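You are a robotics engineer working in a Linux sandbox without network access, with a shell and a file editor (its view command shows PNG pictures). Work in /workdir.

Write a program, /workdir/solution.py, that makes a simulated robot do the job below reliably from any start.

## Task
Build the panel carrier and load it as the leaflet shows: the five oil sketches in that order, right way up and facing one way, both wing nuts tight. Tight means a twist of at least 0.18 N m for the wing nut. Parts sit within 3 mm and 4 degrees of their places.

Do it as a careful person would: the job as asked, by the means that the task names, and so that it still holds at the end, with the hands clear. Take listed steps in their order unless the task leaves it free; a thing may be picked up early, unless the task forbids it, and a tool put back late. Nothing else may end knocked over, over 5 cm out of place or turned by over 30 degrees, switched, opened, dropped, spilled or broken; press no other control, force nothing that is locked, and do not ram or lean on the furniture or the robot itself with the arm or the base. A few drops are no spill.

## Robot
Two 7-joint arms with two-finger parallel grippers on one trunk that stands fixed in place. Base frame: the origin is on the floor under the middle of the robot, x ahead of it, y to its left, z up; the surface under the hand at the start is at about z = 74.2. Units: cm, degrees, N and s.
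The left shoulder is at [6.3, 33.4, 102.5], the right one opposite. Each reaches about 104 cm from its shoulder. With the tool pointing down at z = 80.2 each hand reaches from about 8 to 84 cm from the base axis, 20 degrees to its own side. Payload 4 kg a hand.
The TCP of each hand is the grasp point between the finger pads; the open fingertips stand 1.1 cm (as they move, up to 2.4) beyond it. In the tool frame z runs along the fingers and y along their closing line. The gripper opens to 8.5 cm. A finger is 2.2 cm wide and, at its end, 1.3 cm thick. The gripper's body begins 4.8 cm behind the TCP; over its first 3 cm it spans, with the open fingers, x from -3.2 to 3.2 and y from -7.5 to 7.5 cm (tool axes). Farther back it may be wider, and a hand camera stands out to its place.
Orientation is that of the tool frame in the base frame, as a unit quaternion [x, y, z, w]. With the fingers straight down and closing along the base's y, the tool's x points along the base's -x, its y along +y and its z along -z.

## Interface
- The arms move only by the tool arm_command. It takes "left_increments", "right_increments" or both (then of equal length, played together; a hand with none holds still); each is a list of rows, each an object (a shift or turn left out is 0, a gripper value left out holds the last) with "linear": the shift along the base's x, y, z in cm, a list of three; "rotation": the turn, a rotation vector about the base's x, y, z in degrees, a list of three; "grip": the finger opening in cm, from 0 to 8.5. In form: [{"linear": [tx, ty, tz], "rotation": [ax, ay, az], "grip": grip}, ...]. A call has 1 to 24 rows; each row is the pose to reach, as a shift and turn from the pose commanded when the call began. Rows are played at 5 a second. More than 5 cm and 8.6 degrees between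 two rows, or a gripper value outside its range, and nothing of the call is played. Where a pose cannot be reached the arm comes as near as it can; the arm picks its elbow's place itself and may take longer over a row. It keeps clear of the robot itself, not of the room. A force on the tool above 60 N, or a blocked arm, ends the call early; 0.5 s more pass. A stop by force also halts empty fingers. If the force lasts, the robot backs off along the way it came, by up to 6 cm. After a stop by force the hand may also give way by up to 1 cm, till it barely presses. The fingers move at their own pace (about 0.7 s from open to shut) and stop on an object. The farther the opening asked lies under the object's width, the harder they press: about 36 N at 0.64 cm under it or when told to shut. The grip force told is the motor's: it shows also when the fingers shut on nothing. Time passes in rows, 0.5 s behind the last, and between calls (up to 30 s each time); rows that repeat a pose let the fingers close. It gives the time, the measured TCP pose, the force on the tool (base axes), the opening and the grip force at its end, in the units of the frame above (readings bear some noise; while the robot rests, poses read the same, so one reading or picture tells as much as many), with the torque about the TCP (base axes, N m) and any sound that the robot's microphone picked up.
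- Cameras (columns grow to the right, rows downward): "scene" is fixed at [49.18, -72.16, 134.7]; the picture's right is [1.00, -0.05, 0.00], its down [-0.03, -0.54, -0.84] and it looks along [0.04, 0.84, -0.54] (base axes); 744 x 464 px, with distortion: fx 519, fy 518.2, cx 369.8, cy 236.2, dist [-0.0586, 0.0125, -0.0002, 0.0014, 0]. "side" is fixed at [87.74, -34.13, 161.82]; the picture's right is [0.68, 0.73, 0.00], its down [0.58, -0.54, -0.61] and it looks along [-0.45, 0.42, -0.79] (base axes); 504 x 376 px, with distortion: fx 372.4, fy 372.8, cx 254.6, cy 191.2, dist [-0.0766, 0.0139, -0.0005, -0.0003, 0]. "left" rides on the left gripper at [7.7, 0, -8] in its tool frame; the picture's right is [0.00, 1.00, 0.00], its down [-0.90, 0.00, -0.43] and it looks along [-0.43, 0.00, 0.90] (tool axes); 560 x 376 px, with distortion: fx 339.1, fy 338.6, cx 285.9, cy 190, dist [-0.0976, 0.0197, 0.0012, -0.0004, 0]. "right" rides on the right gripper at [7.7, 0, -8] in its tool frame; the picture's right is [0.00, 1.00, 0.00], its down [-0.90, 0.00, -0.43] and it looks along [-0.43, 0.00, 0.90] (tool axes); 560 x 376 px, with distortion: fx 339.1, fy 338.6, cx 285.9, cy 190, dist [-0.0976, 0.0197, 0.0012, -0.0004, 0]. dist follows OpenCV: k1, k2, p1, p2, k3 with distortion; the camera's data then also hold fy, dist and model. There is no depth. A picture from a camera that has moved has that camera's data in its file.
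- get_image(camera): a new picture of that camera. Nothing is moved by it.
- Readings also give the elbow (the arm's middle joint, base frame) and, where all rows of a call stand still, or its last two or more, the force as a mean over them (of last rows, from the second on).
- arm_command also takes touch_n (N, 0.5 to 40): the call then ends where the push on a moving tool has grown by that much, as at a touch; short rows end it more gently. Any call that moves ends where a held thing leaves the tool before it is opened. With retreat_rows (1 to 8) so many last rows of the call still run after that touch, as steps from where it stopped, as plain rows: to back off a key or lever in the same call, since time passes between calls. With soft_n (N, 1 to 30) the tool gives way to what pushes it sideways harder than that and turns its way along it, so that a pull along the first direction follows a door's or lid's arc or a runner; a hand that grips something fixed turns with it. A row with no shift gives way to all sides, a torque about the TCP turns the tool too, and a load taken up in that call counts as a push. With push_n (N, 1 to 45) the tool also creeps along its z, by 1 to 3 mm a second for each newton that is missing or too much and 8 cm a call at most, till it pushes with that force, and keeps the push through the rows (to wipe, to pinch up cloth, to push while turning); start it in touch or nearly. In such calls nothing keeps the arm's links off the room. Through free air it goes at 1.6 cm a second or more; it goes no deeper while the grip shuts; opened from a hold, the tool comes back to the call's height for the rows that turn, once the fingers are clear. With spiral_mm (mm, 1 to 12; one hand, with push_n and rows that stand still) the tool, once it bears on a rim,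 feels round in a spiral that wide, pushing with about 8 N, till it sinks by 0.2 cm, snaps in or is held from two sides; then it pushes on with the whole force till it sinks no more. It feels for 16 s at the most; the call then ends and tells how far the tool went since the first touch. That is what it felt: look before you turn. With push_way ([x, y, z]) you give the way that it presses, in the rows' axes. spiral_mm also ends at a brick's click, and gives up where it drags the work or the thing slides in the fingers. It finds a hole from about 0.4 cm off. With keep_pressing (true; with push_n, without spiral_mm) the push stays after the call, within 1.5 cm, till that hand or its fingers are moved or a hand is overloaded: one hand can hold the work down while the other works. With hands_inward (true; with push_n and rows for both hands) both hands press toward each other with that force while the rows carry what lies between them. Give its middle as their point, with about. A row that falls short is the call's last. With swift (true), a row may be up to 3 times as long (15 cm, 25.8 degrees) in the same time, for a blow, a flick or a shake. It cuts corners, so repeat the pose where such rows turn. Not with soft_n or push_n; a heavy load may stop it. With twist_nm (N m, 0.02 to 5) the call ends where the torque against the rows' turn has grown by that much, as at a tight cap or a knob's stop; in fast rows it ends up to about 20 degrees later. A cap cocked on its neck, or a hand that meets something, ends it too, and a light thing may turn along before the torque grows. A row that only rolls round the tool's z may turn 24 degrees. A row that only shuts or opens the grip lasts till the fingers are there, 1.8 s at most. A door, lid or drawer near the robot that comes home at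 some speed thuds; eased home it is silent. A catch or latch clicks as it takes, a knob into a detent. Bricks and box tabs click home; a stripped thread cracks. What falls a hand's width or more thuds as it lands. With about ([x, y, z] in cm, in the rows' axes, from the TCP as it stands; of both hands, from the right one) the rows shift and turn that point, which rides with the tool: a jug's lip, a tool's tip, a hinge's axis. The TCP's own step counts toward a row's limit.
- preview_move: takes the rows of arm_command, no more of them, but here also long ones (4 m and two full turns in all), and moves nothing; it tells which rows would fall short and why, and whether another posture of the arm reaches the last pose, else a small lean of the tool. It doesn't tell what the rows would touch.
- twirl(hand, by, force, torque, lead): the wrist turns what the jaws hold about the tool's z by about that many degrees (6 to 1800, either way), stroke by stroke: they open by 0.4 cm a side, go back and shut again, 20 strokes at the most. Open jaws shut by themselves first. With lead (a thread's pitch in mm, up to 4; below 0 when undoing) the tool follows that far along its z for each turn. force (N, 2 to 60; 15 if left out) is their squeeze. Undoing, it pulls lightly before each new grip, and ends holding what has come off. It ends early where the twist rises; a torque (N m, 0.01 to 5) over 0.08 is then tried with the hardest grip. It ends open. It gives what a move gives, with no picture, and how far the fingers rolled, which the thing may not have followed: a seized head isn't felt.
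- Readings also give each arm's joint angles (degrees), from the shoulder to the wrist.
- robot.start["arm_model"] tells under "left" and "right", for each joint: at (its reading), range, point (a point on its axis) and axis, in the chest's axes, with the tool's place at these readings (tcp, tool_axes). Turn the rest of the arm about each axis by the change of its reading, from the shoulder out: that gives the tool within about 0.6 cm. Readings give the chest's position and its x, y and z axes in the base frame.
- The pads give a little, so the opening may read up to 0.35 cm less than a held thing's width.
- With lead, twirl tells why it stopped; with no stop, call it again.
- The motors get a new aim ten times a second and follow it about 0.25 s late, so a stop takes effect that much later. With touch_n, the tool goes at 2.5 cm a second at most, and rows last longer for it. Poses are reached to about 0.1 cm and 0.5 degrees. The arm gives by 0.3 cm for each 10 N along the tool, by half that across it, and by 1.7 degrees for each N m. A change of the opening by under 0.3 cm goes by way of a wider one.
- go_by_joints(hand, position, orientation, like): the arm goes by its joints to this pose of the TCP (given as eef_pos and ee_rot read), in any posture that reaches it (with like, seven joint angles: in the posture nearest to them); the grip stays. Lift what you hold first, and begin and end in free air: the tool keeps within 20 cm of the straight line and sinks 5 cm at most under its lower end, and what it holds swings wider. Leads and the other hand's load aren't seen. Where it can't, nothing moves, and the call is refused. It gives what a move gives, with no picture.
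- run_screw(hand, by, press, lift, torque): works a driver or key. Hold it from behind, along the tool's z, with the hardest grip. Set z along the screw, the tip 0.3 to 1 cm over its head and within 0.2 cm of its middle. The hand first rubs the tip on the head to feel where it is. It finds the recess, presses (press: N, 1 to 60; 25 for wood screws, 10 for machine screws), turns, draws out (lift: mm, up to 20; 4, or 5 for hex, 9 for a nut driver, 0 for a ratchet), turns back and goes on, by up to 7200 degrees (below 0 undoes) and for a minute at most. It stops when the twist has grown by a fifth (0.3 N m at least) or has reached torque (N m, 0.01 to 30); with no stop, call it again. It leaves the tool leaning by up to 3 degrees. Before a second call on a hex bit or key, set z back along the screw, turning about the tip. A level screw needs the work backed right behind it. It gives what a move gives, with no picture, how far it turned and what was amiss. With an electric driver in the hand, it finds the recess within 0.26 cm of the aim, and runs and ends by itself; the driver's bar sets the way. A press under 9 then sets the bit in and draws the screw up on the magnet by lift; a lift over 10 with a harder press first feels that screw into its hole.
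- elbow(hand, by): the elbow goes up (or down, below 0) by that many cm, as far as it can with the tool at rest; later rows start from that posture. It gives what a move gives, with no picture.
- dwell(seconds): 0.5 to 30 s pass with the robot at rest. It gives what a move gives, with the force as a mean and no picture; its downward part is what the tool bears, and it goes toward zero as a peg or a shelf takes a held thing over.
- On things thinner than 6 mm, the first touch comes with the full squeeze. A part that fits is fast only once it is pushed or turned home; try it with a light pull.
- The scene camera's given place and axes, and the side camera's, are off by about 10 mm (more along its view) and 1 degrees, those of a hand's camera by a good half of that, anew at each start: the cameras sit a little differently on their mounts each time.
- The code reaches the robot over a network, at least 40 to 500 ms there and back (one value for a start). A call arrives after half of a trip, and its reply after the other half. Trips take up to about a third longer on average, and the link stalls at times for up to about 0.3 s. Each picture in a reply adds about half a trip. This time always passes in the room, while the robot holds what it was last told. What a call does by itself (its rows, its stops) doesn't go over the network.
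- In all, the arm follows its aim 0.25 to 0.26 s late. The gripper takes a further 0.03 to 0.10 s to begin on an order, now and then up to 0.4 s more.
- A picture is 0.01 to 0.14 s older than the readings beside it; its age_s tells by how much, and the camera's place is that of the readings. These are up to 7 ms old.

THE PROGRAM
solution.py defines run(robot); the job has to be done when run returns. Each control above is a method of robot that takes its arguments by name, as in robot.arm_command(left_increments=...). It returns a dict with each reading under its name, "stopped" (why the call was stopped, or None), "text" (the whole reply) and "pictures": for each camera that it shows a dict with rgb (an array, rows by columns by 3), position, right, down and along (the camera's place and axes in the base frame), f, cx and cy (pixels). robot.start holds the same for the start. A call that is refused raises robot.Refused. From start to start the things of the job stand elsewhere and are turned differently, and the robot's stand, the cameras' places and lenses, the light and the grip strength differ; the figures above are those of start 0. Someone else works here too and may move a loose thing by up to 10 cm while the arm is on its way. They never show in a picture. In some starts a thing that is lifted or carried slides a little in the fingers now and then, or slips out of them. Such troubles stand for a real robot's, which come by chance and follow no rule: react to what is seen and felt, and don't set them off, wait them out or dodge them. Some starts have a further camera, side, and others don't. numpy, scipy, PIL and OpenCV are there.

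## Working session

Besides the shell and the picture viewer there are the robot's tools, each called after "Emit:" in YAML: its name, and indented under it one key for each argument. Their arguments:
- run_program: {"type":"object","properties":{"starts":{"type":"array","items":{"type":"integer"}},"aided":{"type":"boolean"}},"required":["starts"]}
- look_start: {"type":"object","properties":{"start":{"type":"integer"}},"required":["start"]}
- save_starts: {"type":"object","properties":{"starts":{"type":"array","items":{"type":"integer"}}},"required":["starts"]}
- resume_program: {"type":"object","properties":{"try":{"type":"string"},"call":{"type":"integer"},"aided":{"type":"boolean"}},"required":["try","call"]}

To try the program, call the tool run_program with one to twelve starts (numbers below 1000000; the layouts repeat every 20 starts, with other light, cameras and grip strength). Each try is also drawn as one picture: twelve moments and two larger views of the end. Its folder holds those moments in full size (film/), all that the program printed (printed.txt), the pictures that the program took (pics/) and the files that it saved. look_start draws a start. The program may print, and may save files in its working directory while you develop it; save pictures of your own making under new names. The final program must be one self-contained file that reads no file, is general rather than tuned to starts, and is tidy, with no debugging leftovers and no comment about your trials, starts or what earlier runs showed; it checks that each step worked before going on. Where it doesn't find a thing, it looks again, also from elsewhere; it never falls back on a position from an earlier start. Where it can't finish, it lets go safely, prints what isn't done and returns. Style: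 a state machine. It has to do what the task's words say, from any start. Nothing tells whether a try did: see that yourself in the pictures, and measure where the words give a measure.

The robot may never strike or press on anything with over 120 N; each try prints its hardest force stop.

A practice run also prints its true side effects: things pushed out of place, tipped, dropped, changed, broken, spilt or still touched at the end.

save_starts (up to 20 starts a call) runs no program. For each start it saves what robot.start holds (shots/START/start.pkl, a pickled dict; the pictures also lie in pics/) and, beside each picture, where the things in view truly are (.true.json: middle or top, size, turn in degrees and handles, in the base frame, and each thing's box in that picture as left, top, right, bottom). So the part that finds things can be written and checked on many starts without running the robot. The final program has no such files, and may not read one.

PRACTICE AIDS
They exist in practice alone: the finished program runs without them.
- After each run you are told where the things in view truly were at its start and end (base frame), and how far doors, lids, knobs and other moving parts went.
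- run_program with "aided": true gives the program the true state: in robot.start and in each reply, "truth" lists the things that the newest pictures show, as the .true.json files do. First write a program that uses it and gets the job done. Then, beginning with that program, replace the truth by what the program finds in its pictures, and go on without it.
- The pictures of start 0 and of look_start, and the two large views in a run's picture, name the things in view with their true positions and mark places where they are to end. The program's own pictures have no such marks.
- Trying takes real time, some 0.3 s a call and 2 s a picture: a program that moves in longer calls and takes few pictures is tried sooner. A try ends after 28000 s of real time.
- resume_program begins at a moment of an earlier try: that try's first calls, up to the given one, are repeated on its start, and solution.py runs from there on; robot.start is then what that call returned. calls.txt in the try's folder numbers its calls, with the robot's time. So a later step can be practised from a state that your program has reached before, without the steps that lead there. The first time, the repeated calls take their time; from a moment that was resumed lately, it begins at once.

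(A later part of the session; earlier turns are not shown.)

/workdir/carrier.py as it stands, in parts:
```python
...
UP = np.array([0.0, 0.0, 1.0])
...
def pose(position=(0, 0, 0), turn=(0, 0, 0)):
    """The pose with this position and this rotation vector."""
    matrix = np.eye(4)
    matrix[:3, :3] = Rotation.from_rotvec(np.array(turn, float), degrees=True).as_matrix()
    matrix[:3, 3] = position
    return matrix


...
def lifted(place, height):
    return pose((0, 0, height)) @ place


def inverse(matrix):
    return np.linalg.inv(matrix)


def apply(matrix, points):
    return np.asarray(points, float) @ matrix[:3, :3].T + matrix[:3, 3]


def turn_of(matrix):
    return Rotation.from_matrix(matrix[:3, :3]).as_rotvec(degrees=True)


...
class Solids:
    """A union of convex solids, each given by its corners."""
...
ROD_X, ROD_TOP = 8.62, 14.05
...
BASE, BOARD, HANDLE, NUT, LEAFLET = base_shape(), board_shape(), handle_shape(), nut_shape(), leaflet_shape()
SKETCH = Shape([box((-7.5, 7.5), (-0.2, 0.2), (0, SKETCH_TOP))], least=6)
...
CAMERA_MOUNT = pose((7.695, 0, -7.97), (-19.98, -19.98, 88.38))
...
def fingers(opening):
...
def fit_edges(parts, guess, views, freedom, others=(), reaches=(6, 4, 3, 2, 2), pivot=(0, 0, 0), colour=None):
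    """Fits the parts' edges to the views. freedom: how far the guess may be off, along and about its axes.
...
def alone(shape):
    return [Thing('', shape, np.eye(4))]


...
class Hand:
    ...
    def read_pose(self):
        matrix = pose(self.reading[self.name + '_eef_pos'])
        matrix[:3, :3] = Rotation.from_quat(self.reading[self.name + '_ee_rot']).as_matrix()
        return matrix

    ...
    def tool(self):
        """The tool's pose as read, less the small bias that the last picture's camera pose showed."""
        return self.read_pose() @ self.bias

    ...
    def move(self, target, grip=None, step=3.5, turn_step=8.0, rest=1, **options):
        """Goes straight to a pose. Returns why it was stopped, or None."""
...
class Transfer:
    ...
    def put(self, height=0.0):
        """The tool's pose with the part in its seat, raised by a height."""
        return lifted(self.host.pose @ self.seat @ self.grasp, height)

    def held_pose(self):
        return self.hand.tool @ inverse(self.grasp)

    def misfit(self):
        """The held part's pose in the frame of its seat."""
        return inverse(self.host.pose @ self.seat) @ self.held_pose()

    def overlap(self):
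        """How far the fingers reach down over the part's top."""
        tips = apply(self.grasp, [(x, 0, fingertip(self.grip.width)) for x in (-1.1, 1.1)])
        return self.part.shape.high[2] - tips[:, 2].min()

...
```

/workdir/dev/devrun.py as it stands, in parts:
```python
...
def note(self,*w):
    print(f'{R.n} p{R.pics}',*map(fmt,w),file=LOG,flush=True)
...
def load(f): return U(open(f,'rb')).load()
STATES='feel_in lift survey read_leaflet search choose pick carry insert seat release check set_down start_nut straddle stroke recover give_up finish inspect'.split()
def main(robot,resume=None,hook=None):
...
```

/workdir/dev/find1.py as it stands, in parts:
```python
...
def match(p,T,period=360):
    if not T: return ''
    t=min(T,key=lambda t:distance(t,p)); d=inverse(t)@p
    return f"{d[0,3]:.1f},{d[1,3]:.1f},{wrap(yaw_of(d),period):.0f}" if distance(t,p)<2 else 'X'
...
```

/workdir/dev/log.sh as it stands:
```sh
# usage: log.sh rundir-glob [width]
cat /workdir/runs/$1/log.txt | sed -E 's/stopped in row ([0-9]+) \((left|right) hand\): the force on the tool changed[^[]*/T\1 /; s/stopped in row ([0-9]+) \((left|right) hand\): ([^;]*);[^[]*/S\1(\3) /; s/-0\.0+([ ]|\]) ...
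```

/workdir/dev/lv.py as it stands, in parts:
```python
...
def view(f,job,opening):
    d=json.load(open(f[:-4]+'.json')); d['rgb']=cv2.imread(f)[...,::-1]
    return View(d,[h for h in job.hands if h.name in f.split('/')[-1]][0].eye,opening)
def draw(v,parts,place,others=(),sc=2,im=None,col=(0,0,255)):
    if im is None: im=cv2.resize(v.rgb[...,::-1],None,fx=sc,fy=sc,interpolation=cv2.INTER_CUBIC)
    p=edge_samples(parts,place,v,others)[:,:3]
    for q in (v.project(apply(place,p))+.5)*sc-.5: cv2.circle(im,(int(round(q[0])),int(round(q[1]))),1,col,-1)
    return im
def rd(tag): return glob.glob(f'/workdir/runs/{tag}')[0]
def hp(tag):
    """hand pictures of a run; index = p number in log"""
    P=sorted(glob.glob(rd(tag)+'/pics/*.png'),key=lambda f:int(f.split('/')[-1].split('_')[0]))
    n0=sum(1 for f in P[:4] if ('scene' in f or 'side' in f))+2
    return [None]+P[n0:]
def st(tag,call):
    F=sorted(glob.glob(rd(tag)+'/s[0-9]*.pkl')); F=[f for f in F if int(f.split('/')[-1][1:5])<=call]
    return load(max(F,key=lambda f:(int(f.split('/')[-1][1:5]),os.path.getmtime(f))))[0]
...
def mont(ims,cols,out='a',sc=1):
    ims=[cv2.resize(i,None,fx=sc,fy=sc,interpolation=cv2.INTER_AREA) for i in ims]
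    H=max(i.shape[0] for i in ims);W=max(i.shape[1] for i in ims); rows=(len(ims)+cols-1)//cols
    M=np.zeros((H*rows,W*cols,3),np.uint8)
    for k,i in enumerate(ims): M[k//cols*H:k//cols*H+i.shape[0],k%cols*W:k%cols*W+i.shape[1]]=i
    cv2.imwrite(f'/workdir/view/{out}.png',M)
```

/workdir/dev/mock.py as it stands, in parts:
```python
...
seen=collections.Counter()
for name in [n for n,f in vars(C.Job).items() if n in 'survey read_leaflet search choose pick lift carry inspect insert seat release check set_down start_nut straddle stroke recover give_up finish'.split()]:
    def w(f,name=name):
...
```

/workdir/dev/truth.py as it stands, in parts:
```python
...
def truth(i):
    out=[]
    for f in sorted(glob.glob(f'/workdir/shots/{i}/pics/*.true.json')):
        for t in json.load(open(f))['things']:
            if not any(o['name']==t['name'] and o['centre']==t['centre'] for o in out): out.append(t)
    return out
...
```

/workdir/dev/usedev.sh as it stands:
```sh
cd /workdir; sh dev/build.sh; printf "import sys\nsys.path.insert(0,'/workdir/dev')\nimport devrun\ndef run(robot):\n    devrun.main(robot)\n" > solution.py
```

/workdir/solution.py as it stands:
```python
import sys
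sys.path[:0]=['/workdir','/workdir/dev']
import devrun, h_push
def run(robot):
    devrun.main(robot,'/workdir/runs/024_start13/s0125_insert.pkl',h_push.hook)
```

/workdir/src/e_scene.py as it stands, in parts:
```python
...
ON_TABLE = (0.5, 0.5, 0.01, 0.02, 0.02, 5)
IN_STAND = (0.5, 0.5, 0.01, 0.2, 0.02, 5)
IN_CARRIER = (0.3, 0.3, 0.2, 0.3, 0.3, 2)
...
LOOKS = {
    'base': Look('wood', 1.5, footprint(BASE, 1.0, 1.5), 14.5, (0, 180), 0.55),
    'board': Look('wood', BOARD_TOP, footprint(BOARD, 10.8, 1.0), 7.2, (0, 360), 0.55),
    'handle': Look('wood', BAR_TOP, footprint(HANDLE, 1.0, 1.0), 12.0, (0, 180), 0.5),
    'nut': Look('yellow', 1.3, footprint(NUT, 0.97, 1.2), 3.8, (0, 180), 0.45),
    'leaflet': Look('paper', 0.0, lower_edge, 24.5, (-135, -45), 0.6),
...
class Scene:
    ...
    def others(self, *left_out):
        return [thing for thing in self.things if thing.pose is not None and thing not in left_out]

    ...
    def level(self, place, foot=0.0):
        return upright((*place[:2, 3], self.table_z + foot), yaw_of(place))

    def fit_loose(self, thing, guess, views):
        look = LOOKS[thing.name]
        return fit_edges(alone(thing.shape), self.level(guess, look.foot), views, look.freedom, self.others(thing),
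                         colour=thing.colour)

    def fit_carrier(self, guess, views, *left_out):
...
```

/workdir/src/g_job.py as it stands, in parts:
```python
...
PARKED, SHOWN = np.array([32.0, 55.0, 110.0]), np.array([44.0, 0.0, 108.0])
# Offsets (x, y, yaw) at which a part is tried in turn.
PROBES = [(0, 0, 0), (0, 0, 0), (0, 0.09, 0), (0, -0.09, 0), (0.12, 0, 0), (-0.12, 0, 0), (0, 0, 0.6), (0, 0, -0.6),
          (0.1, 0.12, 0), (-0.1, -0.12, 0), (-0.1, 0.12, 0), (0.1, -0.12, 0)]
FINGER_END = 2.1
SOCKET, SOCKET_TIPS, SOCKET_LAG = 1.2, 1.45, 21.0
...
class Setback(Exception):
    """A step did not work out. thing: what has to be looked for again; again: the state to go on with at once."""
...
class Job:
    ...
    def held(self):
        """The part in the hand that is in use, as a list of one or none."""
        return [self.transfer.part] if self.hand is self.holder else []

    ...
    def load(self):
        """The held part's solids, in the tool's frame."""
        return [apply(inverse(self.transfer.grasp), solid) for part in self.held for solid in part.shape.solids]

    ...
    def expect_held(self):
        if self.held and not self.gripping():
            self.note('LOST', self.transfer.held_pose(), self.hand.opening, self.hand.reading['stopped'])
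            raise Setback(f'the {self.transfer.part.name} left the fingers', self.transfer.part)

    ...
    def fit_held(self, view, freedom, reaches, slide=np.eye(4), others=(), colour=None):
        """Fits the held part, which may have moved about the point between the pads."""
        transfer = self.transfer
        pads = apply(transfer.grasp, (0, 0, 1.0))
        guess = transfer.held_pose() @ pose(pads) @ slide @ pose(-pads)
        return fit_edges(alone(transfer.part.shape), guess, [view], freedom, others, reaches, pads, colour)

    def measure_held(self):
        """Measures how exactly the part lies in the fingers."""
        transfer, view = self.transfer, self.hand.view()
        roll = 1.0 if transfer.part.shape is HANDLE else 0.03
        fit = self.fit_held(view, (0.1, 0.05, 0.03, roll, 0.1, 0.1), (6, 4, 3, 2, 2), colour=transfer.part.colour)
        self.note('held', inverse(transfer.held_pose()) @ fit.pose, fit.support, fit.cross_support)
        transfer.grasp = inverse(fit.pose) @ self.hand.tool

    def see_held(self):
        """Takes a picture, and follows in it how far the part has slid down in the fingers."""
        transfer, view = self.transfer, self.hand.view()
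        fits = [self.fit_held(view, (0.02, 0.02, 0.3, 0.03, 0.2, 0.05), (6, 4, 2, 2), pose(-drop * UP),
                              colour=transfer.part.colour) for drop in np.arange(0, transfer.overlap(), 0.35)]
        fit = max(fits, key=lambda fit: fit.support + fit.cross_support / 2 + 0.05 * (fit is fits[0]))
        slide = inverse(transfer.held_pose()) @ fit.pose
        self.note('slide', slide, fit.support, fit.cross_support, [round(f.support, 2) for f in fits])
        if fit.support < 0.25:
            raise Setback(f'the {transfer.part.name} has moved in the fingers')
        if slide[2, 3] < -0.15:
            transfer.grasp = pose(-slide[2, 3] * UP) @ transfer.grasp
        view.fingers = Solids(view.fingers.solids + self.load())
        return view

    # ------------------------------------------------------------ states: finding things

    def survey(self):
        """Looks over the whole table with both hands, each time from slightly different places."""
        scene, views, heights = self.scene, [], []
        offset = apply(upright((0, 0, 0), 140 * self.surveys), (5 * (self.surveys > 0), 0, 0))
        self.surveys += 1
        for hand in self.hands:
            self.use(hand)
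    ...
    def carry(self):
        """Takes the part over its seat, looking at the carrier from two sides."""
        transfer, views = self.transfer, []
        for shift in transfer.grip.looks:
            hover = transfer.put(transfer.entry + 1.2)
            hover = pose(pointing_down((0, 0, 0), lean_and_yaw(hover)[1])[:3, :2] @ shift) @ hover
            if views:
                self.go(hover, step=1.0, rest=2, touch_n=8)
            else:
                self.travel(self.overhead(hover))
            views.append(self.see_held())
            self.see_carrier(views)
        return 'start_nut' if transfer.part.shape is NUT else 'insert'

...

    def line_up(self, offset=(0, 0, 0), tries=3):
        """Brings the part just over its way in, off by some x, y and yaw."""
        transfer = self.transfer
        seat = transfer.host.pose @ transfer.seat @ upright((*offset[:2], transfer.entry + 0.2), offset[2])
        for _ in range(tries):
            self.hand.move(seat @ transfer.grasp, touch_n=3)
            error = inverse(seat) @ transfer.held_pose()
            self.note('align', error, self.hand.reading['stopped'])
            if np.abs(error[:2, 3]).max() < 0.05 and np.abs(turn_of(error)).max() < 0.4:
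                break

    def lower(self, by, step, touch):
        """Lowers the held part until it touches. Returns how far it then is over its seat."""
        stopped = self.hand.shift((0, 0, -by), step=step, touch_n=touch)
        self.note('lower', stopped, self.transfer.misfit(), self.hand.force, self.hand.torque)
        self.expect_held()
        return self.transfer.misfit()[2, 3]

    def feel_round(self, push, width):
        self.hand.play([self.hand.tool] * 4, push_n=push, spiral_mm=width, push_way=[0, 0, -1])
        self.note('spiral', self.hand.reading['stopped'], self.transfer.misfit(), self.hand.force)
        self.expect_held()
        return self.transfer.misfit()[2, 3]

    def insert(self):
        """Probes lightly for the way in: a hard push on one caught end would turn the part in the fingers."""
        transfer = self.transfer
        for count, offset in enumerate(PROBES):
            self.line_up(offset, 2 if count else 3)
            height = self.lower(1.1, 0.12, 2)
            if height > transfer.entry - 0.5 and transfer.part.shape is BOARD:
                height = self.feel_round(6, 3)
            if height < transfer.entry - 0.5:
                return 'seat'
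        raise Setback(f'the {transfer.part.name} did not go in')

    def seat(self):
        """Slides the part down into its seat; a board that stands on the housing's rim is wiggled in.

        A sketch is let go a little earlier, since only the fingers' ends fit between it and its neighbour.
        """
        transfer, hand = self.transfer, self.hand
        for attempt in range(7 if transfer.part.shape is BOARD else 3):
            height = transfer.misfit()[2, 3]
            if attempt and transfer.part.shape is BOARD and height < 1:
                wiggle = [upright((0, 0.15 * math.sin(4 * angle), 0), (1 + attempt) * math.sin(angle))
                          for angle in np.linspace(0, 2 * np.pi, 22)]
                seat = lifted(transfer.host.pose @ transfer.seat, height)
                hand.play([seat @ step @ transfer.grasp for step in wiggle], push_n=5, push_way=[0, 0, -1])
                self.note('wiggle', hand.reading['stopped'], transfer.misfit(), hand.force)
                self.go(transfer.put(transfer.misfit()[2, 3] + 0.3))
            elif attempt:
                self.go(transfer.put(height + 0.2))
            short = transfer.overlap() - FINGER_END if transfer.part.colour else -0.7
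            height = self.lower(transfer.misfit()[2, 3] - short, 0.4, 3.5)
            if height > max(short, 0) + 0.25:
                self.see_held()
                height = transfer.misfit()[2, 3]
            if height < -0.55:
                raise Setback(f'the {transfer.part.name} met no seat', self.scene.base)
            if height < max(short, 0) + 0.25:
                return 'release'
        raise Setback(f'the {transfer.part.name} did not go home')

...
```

```bash
cd /workdir; sh dev/log.sh 026_start13 130 | cut -d' ' -f3-
```

```text
resume diff [0.10 0.05 0.01 | -0.1 -0.5 -0.2]
resume diff [-0.06 0.01 -0.04 | -0.3 0.2 0.4]
--- 0 0.22 0
touch T12 [ 0.2   0.04 -0.31  0.2   0.01  0.07] [ 0.3 -0.2  0.5]
near None ends [ 0.13  0.25 -0.46  0.12  0.31 -0.04] [-0.3  0.1  2.1]
far None ends [-0.15  0.26 -0.75 -0.16  0.26 -0.32] [ 0.6 -0.4  1.3]
down T7 [-0.16  0.24 -1.46 -0.16  0.25 -1.33] [ 0.5  0.2 -0.7]
carrier [0.05 0.18 -0.02 | -0.1 0 -0.3] 0.86 0.72
--- 0 -0.22 0
touch None ends [ 0.11 -0.18 -0.65  0.1  -0.22 -0.3 ] [0.2 0.3 0.3]
near None ends [ 0.17 -0.18 -1.82  0.16 -0.1  -1.33] [ 0.9 -1.2  3.3]
far None ends [-0.07 -0.25 -1.97 -0.08 -0.17 -1.64] [ 1.3 -0.4  0.6]
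down T4 [-0.11 -0.29 -2.32 -0.12 -0.21 -1.99] [-0.4 -1.3 -0.2]
carrier [0.01 -0.15 0.02 | 0 0 -0.6] 0.82 0.70
--- 0.25 0 0
touch None ends [ 0.33 -0.1  -0.54  0.32 -0.08 -0.19] [ 0.2  0.1 -0.3]
near None ends [ 0.45  0.09 -2.31  0.45  0.04 -1.84] [ 0.2 -0.1 -1. ]
far None ends [ 0.17  0.01 -2.75  0.16  0.03 -2.26] [-0.4 -0.3  0.8]
down T4 [ 0.09  0.03 -2.94  0.09 -0.02 -2.63] [ 0.2  0.2 -1. ]
carrier [-0.03 0.08 -0.01 | 0 0 0.2] 0.85 0.69
--- -0.25 0 0
touch None ends [-0.03  0.25 -0.79 -0.04  0.24 -0.36] [-0.2  0.  -0.1]
near None ends [-0.11 -0.09 -2.41 -0.12 -0.08 -2.02] [-0.2  0.6 -1.3]
far None ends [-0.35  0.05 -3.58 -0.35  0.06 -3.13] [ 0.4 -0.3  1.2]
down T3 [-0.41  0.05 -3.8  -0.41  0.07 -3.43] [ 0.6 -0.7  0.1]
carrier [0.02 0.01 -0.01 | 0 0 0.3] 0.87 0.75
--- 0 0 1.50
touch None ends [-0.01 -0.28 -0.59 -0.02  0.13 -0.28] [ 0.8  0.4 -0.8]
near None ends [ 0.22 -0.07 -2.37  0.21  0.31 -1.87] [ 1.  -0.6  0.5]
far None ends [-0.11 -0.29 -3.79 -0.12  0.12 -3.31] [-0.4  0.8  1.5]
down T4 [-0.13 -0.29 -4.01 -0.14  0.09 -3.65] [ 0.5 -0.3 -0.5]
carrier [-0.03 0.03 0 | 0 0 0.1] 0.82 0.66
--- 0.15 0.15 -1
touch None ends [ 0.41  0.41 -0.64  0.4   0.15 -0.18] [-0.3  0.  -0.6]
near None ends [ 0.31  0.18 -2.29  0.3  -0.08 -1.87] [ 0.9  0.1 -0.8]
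far None ends [ 0.11  0.34 -3.94  0.1   0.08 -3.47] [0. 0. 0.]
down T4 [ 0.01  0.3  -4.04  0.01  0.07 -3.76] [ 0.2 -1.  -0.9]
carrier [0.01 0 -0.01 | 0 0.0 0] 0.85 0.74
--- -0.15 -0.15 -1
touch None ends [ 0.13  0.01 -0.74  0.12 -0.22 -0.32] [-0.1  0.1 -0.1]
near None ends [ 0.03  0.02 -2.33  0.02 -0.22 -1.91] [ 0.1 -0.1 -0.1]
far None ends [-0.37 -0.08 -4.01 -0.38 -0.32 -3.67] [-0.2  0.1 -0.3]
down T3 [-0.27 -0.07 -4.2  -0.28 -0.31 -3.83] [-0.2 -0.7 -1.1]
carrier [0.02 -0.02 0.01 | 0 0 0] 0.85 0.72
--- 0 0.10 1.20
touch None ends [ 0.23 -0.12 -0.74  0.22  0.22 -0.28] [ 0.   1.2 -0.1]
near None ends [ 0.12 -0.11 -2.38  0.11  0.12 -2.11] [ 1.1  0.3 -0.7]
far None ends [-0.12 -0.03 -4.13 -0.13  0.32 -3.67] [0.2 0.  0.1]
down T3 [-0.16 -0.01 -4.15 -0.17  0.3  -3.78] [ 1.1 -0.2  0.4]
carrier [-0.02 0.01 0 | 0 0 0] 0.86 0.69
== inspect t=458 real=333
side view [1.91 0 -1.48 | 0 -10.6 0] 0.29 0.99
held [0.02 -0.01 -0.01 | 0 0.0 0] 0.26 0.00
== end t=469 real=357
```

```bash
cd /workdir/dev; python - <<'E'
from lv import *
tag='026_start13'; P=sorted(glob.glob(rd(tag)+'/pics/*.png'),key=lambda f:int(f.split('/')[-1].split('_')[0]))[-10:]
job=st('024_start13',125); t=job.transfer; ims=[]
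for f in P:
    v=view(f,job,0.4); ims.append(draw(v,alone(SKETCH),v.tool@inverse(t.grasp),sc=1)[:,180:400] if 'right' in f else cv2.resize(v.rgb[...,::-1],(440,296)))
mont(ims[:8]+ims[9:],5,'a'); mont(ims[8:9],1,'b',2)
E
```

```text
(no output)
```

View /workdir/view/a.png

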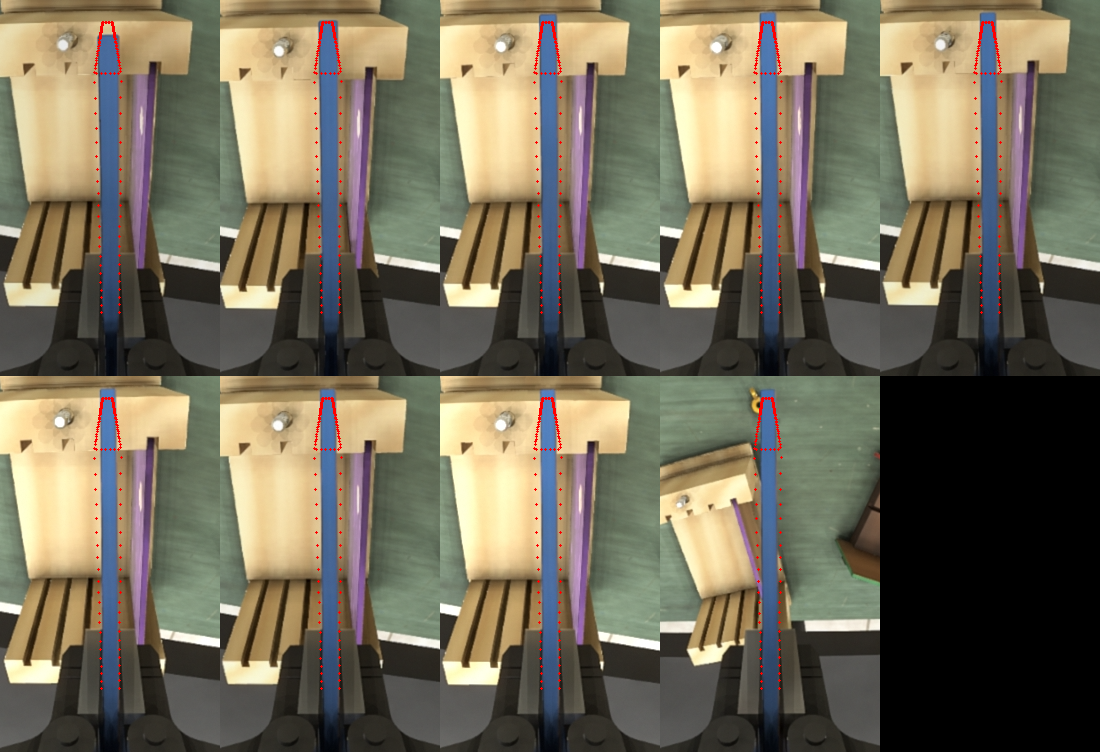

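View /workdir/view/b.png

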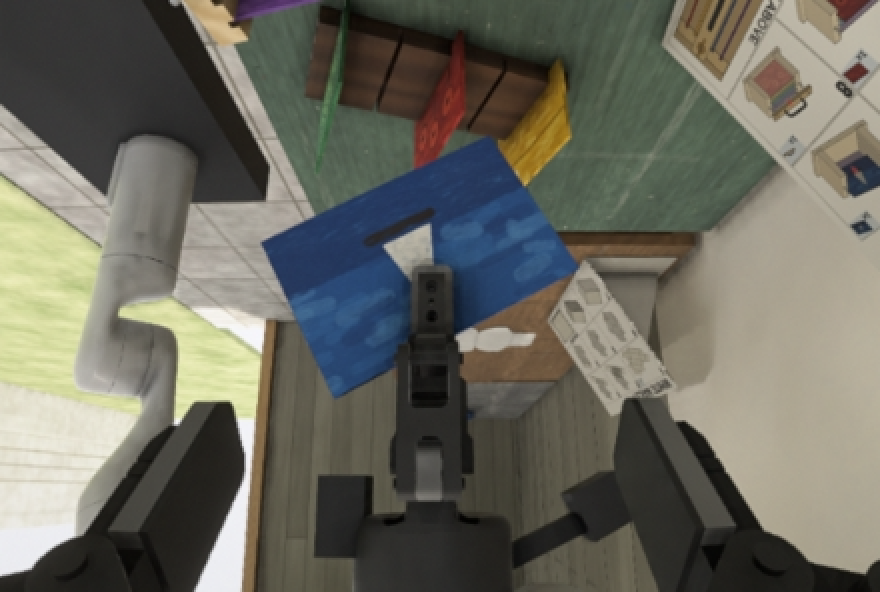

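```bash
cd /workdir; grep -h "stopped in row" runs/024_start7/log.txt | cut -c1-420 | sed -n '1p;4p;9p;14p'; grep -h -o "stopped in row[^[]*" runs/02[24]_*/log.txt | sed -E 's/[0-9]+(\.[0-9]+)?/N/g' | sort | uniq -c | sort -rn | cut -c1-330 | head
```

```text
51 p19 lower stopped in row 16 (left hand): the force on the tool changed by as much as was asked; the commanded pose now lies on the row's line, as far along as the tool got [-0.07 -0.04 0.14 | -0.2 -0.1 -0.3] [ 0.  -0.3  0.6] [0.   0.05 0.  ]
100 p31 lower stopped in row 7 (right hand): the force on the tool changed by as much as was asked; the commanded pose now lies on the row's line, as far along as the tool got [0.03 -0.00 9.96 | 0.0 -0.0 0.0] [ 0.1 -1.2 -0.2] [ 0.01 -0.04  0.01]
161 p43 lower stopped in row 3 (right hand): the force on the tool changed by as much as was asked; the commanded pose now lies on the row's line, as far along as the tool got [0.00 -0.03 9.73 | -0.2 -0.0 0.3] [-0.2 -0.3 -1.2] [ 0.04 -0.01  0.  ]
265 p68 lower stopped in row 5 (left hand): the force on the tool changed by as much as was asked; the commanded pose now lies on the row's line, as far along as the tool got [0.03 -0.08 0.07 | 0.1 -0.2 0.1] [-0.5  0.  -0.8] [0.01 0.02 0.01]
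    210 stopped in row N (right hand): the force on the tool changed by as much as was asked; the commanded pose now lies on the row's line, as far along as the tool got 
    114 stopped in row N (left hand): the force on the tool changed by as much as was asked; the commanded pose now lies on the row's line, as far along as the tool got 
     19 stopped in row N (left hand): the torque grew by the amount asked; the commanded pose is now the measured one 
     12 stopped in row N (right hand): the torque grew by the amount asked; the commanded pose is now the measured one 
      4 stopped in row N (left hand): it sank and bears again, or is held from two sides; the commanded pose is now the measured one 
      3 stopped in row N (right hand): the held thing left the tool; the commanded pose is now the measured one
      2 stopped in row N (left hand): the held thing left the tool; the commanded pose is now the measured one
```

```bash
cd /workdir; cat > dev/ed.py <<'E'
def sub(f,a,b,cnt=1):
    f='/workdir/src/'+f; s=open(f).read(); assert s.count(a)>=1,(f,a[:60]); open(f,'w').write(s.replace(a,b,cnt))
def between(f,a,b,new):
    f='/workdir/src/'+f; s=open(f).read(); i=s.index(a); j=s.index(b,i); open(f,'w').write(s[:i]+new+s[j:])
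E
cd dev; python - <<'E'
from ed import *
F='e_scene.py'
sub(F,"IN_STAND = (0.5, 0.5, 0.01, 0.2, 0.02, 5)","IN_STAND = (0.5, 0.5, 0.01, 1.0, 0.02, 5)")
sub(F,'''        look = LOOKS[thing.name]
        return fit_edges(alone(thing.shape), self.level(guess, look.foot), views, look.freedom, self.others(thing),
                         colour=thing.colour)
''','''        look, top = LOOKS[thing.name], thing.shape.high * UP
        return fit_edges(alone(thing.shape), self.level(guess @ pose(top), look.foot), views, look.freedom,
                         self.others(thing), (9, 6, 4, 3, 2, 2), top, thing.colour)
''')
F='g_job.py'
between(F,'    def measure_held(','    # ------------------------------------------------------------ states: finding','''    def measure_held(self):
        """Measures where along its length the part is held."""
        transfer, view = self.transfer, self.hand.view()
        fit = self.fit_held(view, (0.2, 0.1, 0.01, 0.1, 0.05, 0.1), (9, 6, 4, 3, 2, 2), colour=transfer.part.colour)
        change = inverse(transfer.held_pose()) @ fit.pose
        self.note('held', change, fit.support, fit.cross_support)
        transfer.grasp = pose((-change[0, 3], 0, 0)) @ transfer.grasp

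    def see_held(self):
        """Takes a picture, and follows in it how the part has settled or slid down in the fingers."""
        transfer, view = self.transfer, self.hand.view()
        part = transfer.part
        freedom = (0.01, 0.05, 0.3, 1.0 if part.shape is HANDLE else 0.03, 0.05, 0.1)
        fits = [self.fit_held(view, freedom, (6, 4, 2, 2), pose(-drop * UP), colour=part.colour)
                for drop in np.arange(0, max(0.1, transfer.overlap() - 0.3), 0.35)]
        fit = max(fits, key=lambda fit: fit.support + fit.cross_support / 2 + 0.05 * (fit is fits[0]))
        drop = transfer.held_pose()[2, 3] - fit.pose[2, 3]
        self.note('slide', inverse(transfer.held_pose()) @ fit.pose, fit.support, fit.cross_support, [round(f.support, 2) for f in fits])
        if fit.support < 0.25:
            raise Setback(f'the {part.name} has moved in the fingers')
        transfer.grasp = inverse(fit.pose if drop > 0.2 else lifted(fit.pose, drop)) @ self.hand.tool
        view.fingers = Solids(view.fingers.solids + self.load())
        return view

''')
E
sh build.sh; cat > slide3.py <<'E'
from lv import *
import re
devrun.LOG=open('/dev/null','w'); devrun.R=type('R',(),dict(n=0,pics=0))
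N={'board':'end board','handle':'handle','nut':'wing nut'}
for tag in sys.argv[1:]:
    P=hp(tag); T={p:t for n,p,t in map(json.loads,open(rd(tag)+'/truth.jsonl'))}
    for l in open(rd(tag)+'/log.txt'):
        m=re.match(r'(\d+) p(\d+) == lift',l)
        if not m: continue
        call,p=int(m[1]),int(m[2]); job=load(f'{rd(tag)}/s{call:04d}_lift.pkl')[0]; t=job.transfer; h=t.hand; out=[]
        g0=t.grasp.copy()
        for k in (0,1,2):
            if p+k>=len(P): break
            v=view(P[p+k],job,t.grip.width); h.view=lambda:v; h.bias=inverse(h.read_pose())@v.tool
            log=[]; job.note=lambda *w:log.append(w)
            try: (job.see_held if k else job.measure_held)()
            except Setback: pass
            e=v.tool@inverse(g0); c=apply(e,t.part.shape.high/2*UP)
            o=[np.array(x['centre'])-c for x in T[p+k] if N.get(t.part.name,t.part.name) in x['name']]
            d=min(o,key=np.linalg.norm)[2] if o else np.nan; w=log[0]
            out.append(f"x{w[1][0,3]:.2f} y{w[1][1,3]:.2f} z{w[1][2,3]:.2f}({d:.1f}) {w[2]:.2f}/{w[3]:.2f}")
        print(tag[4:],t.part.name[:3],' | '.join(out))
E
python slide3.py 024_start7 024_start20 024_start13
```

```text
start7 boa x-0.00 y0.04 z0.00(0.1) 0.65/0.56 | x-0.02 y0.03 z-0.63(-0.6) 0.78/0.93 | x-0.01 y-0.00 z0.01(-0.6) 0.88/0.94
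start7 boa x0.00 y0.06 z0.00(0.1) 0.83/0.85 | x-0.00 y-0.01 z0.01(0.1) 0.66/0.73 | x0.00 y0.00 z0.01(0.1) 0.66/0.69
start7 pur x0.11 y-0.04 z0.00(0.3) 0.89/0.46 | x0.01 y-0.03 z0.14(0.2) 0.90/0.53 | x0.00 y0.00 z0.15(0.2) 0.90/0.61
start7 blu x0.11 y-0.10 z-0.00(0.1) 0.90/0.54 | x-0.01 y-0.09 z-0.19(-0.2) 0.91/0.79 | x-0.00 y0.00 z-0.19(-0.2) 0.92/0.70
start7 gre x0.11 y-0.06 z-0.00(0.1) 0.83/0.33 | x-0.00 y-0.05 z0.06(0.1) 0.79/0.33 | x-0.00 y0.04 z-0.11(-0.0) 0.63/0.37
start7 yel x0.09 y-0.06 z-0.00(0.1) 0.88/0.55 | x0.01 y-0.06 z-0.02(0.1) 0.98/0.90 | x0.01 y0.00 z-0.02(0.1) 0.97/0.88
start7 red x0.09 y-0.07 z0.00(0.1) 0.88/0.44 | x-0.00 y-0.07 z-0.26(-0.3) 0.94/0.80 | x-0.00 y0.00 z-0.01(-0.3) 0.89/0.74
start7 han x0.00 y0.00 z-0.00(0.2) 0.63/0.35 | x-0.01 y0.01 z-0.05(0.2) 0.56/0.22 | x-0.01 y0.03 z-0.11(0.2) 0.59/0.35
start7 nut x0.00 y-0.00 z-0.00(0.1) 0.39/0.19 | x0.00 y0.00 z0.03(0.1) 0.61/0.38 | x0.00 y0.01 z0.11(0.0) 0.40/0.24
start7 nut x-0.00 y0.00 z-0.00(0.1) 0.38/0.16 | x0.00 y-0.00 z-0.01(0.0) 0.47/0.28 | x0.00 y0.01 z-0.15(-0.1) 0.65/0.41
start20 boa x0.00 y0.02 z0.00(0.0) 0.86/0.81 | x0.02 y-0.01 z0.03(-0.0) 0.72/0.63 | x0.01 y0.00 z0.04(-0.1) 0.84/0.79
start20 boa x-0.00 y-0.05 z0.01(0.0) 0.92/0.84 | x-0.02 y-0.00 z0.01(-0.0) 0.77/0.92 | x-0.01 y-0.01 z0.03(-0.0) 0.91/0.88
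start20 pur x-0.00 y-0.01 z-0.00(-0.0) 0.70/0.00 | x-0.01 y0.00 z-3.27(-1.2) 1.00/1.00 | x0.00 y-0.00 z0.10(-1.3) 1.00/1.00
start13 boa x-0.00 y0.01 z-0.00(0.1) 0.90/0.83 | x-0.00 y-0.00 z-0.02(0.0) 0.87/0.79 | x0.00 y-0.00 z-0.02(0.0) 0.93/0.84
start13 boa x0.00 y-0.04 z0.00(0.1) 0.94/0.86 | x0.00 y-0.01 z0.00(0.0) 0.82/0.64 | x0.00 y-0.00 z0.01(0.0) 0.86/0.70
start13 pur x-0.00 y0.01 z-0.00(0.0) 0.94/0.83 | x0.00 y-0.01 z0.00(0.0) 0.87/0.47 | x0.00 y0.01 z-0.00(-0.0) 0.83/0.51
start13 blu x-0.00 y-0.01 z-0.00(0.0) 0.92/0.65 | x-0.01 y0.01 z0.01(-0.0) 0.78/0.27 | x0.01 y0.00 z0.03(0.0) 0.85/0.57
start13 gre x-0.00 y0.01 z-0.00(-0.0) 0.82/0.42 | x0.01 y0.00 z-0.00(-0.0) 0.85/0.52 | x0.01 y-0.07 z-0.03(-0.0) 0.60/0.40
start13 yel x0.00 y0.00 z-0.00(0.0) 0.89/0.72 | x0.01 y-0.01 z-0.10(0.1) 0.83/0.52 | x-0.00 y0.01 z-0.05(0.0) 0.90/0.71
start13 red x0.00 y0.01 z0.00(-0.0) 0.90/0.60 | x-0.00 y0.01 z-0.01(-0.0) 0.88/0.59 | x-0.00 y0.01 z-0.03(-0.1) 0.86/0.56
start13 han x-0.00 y-0.00 z-0.00(0.3) 0.57/0.26 | x0.02 y-0.01 z0.04(0.3) 0.56/0.45 | x0.01 y-0.01 z0.04(0.2) 0.54/0.29
start13 nut x-0.00 y-0.00 z0.00(0.0) 0.53/0.18 | x0.00 y-0.02 z-0.01(0.0) 0.59/0.34 | x0.00 y-0.01 z-0.11(0.1) 0.69/0.41
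start13 nut x0.17 y-0.00 z-0.00(0.1) 0.41/0.14 | x-0.00 y-0.02 z0.04(-0.0) 0.56/0.41 | x-0.00 y0.02 z0.20(0.1) 0.60/0.41
```

```bash
cd /workdir/dev; python - <<'E'
from ed import *
F='g_job.py'
between(F,'# Offsets (x, y, yaw)','FINGER_END','''# Sketches and the handle go in one end first; ENDS is how far their ends lie from their middle.
ENDS = {SKETCH: 7.5, HANDLE: ROD_X}
# The offsets at which an end is tried in turn: across the part, and for a round hole along it too.
ACROSS = [(0, y) for y in (0, 0, 0.11, -0.11, 0.22, -0.22)]
AROUND = ACROSS[:4] + [(0.11, 0), (-0.11, 0), (0.12, 0.12), (-0.12, -0.12), (-0.12, 0.12), (0.12, -0.12)]
''')
between(F,'    def line_up(','    def lower(','''    def line_up(self):
        """Brings the part just over its way in."""
        transfer = self.transfer
        for _ in range(3):
            self.hand.move(transfer.put(transfer.entry + 0.25), touch_n=3)
            error = transfer.misfit()
            self.note('align', error, self.hand.reading['stopped'])
            if np.abs(error[:2, 3]).max() < 0.06 and np.abs(turn_of(error)).max() < 0.4:
                break

''')
between(F,'    def insert(self):','    def seat(self):','''    def thread_board(self):
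        """Sets the board's bore on its rod."""
        transfer = self.transfer
        for _ in range(3):
            self.line_up()
            if self.lower(1.2, 0.15, 2) < transfer.entry - 0.5 or self.feel_round(6, 3) < transfer.entry - 0.5:
                return 'seat'
        raise Setback('the board did not go on its rod')

    def insert(self):
        """Puts a part in with one end first. It probes lightly, as a push on one end turns it in the fingers."""
        transfer, hand = self.transfer, self.hand
        reach, entry = ENDS[transfer.part.shape], transfer.host.pose @ lifted(transfer.seat, transfer.entry)
        corner = pose((math.copysign(reach, apply(transfer.grasp, CAMERA_MOUNT[:3, 3])[0]), 0, 0))
        inward = -np.sign(corner[0, 3])

        def tool(first, sideways, rise):
            """The first end at this place over the way in, and the second end that much to the side and higher."""
            turn = inward * np.degrees([0, -rise, sideways]) / (2 * reach)
            return entry @ corner @ pose(np.multiply(first, (inward, 1, 1)), turn) @ inverse(corner) @ transfer.grasp

        def probe(start, end):
            """Returns the heights of both ends where it touched, or None."""
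            hand.move(start, touch_n=3)
            stopped = hand.move(end, step=0.12, turn_step=0.5, rest=0, touch_n=1.5)
            self.expect_held()
            ends = apply(inverse(entry) @ transfer.held_pose(), [corner[:3, 3], -corner[:3, 3]])
            self.note('probe', bool(stopped), (ends - [corner[:3, 3], -corner[:3, 3]]).ravel())
            return ends[:, 2] if stopped else None

        # A sketch's first corner is kept clear of its groove's floor, and then drawn toward it to free the other.
        clear, offsets = (0.12, ACROSS) if transfer.part.colour else (0.0, AROUND)
        level, over = 0.0, 0.9
        for x, y in offsets:
            touch = probe(tool((x + clear, y, level + over), 0, 1.6), tool((x + clear, y, level - 0.7), 0, 1.6))
            if touch is None or touch[0] < -0.45:
                break
            level, over = max(0.0, touch[0]), 0.3
        else:
            raise Setback(f'the {transfer.part.name} did not go in')
        for count, (_, sideways) in enumerate(ACROSS):
            along = x - clear * (0.5 + 0.4 * count)
            touch = probe(tool((along, y, level - 0.7), sideways - y, 1.1), tool((along, y, level - 1.1), sideways - y, 0))
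            if touch is None or touch[1] < level - 0.6:
                return 'seat'
        raise Setback(f'the {transfer.part.name} went in with one end only')

''')
sub(F,"        return 'start_nut' if transfer.part.shape is NUT else 'insert'","        return {BOARD: 'thread_board', NUT: 'start_nut'}.get(transfer.part.shape, 'insert')")
sub(F,"hover = transfer.put(transfer.entry + 1.2)","hover = transfer.put(transfer.entry + 1.8)")
sub(F,"height = self.lower(transfer.misfit()[2, 3] - short, 0.4, 3.5)","height = self.lower(transfer.misfit()[2, 3] - short, 0.4, 3.5 + 2 * min(attempt, 2))")
sub(F,"            if height < -0.55:","            if height < min(short, 0) - 0.55 or (height < -0.55 and not transfer.part.colour):")
sub(F,"            if height < min(short, 0) - 0.55 or (height < -0.55 and not transfer.part.colour):","            if height < -0.55 and not transfer.part.colour:")
E
sed -i "s/STATES='feel_in lift /STATES='thread_board lift /" devrun.py; sed -i "s/carry inspect insert/carry inspect thread_board insert/" mock.py; sh usedev.sh; timeout 300 python -u mock.py 0.0 5
```

```text
The carrier is built and loaded, and both nuts are tight.
5 281 {'survey': 1, 'choose': 11, 'pick': 10, 'lift': 10, 'carry': 10, 'thread_board': 2, 'seat': 8, 'release': 8, 'check': 8, 'insert': 6, 'start_nut': 2, 'straddle': 4, 'stroke': 12, 'finish': 1}
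```

```bash
cd /workdir/dev; sed -i 's/sideways - y, /sideways, /g' ../src/g_job.py; sh usedev.sh; cat ins.py
```

```text
import sys,re,glob
for d in sorted(glob.glob(f'/workdir/runs/{sys.argv[1]}_start*'),key=lambda d:int(d.split('start')[1])):
    out=[];state=None;name=None;g=0
    for l in open(d+'/log.txt'):
        w=l.split()
        if len(w)<4: continue
        if w[2]=='transfer': name=w[3]
        if w[2]=='gripped': g=w[4]
        if w[2]=='==':
            state=w[3]
            if state=='insert': out.append([name[:2],[]])
        if w[2]=='lower' and state=='insert':
            m=re.search(r'\[([^|]*)\|([^\]]*)\]',l); v=[float(x) for x in (m[1]+m[2]).split()]
            out[-1][1].append(v)
    print(d.split('_')[-1],g,' '.join(f"{n}{len(v)}"+(f"({v[0][0]:.2f},{v[0][1]:.2f},{v[0][5]:.1f})" if len(v)>1 else '') for n,v in out))
```

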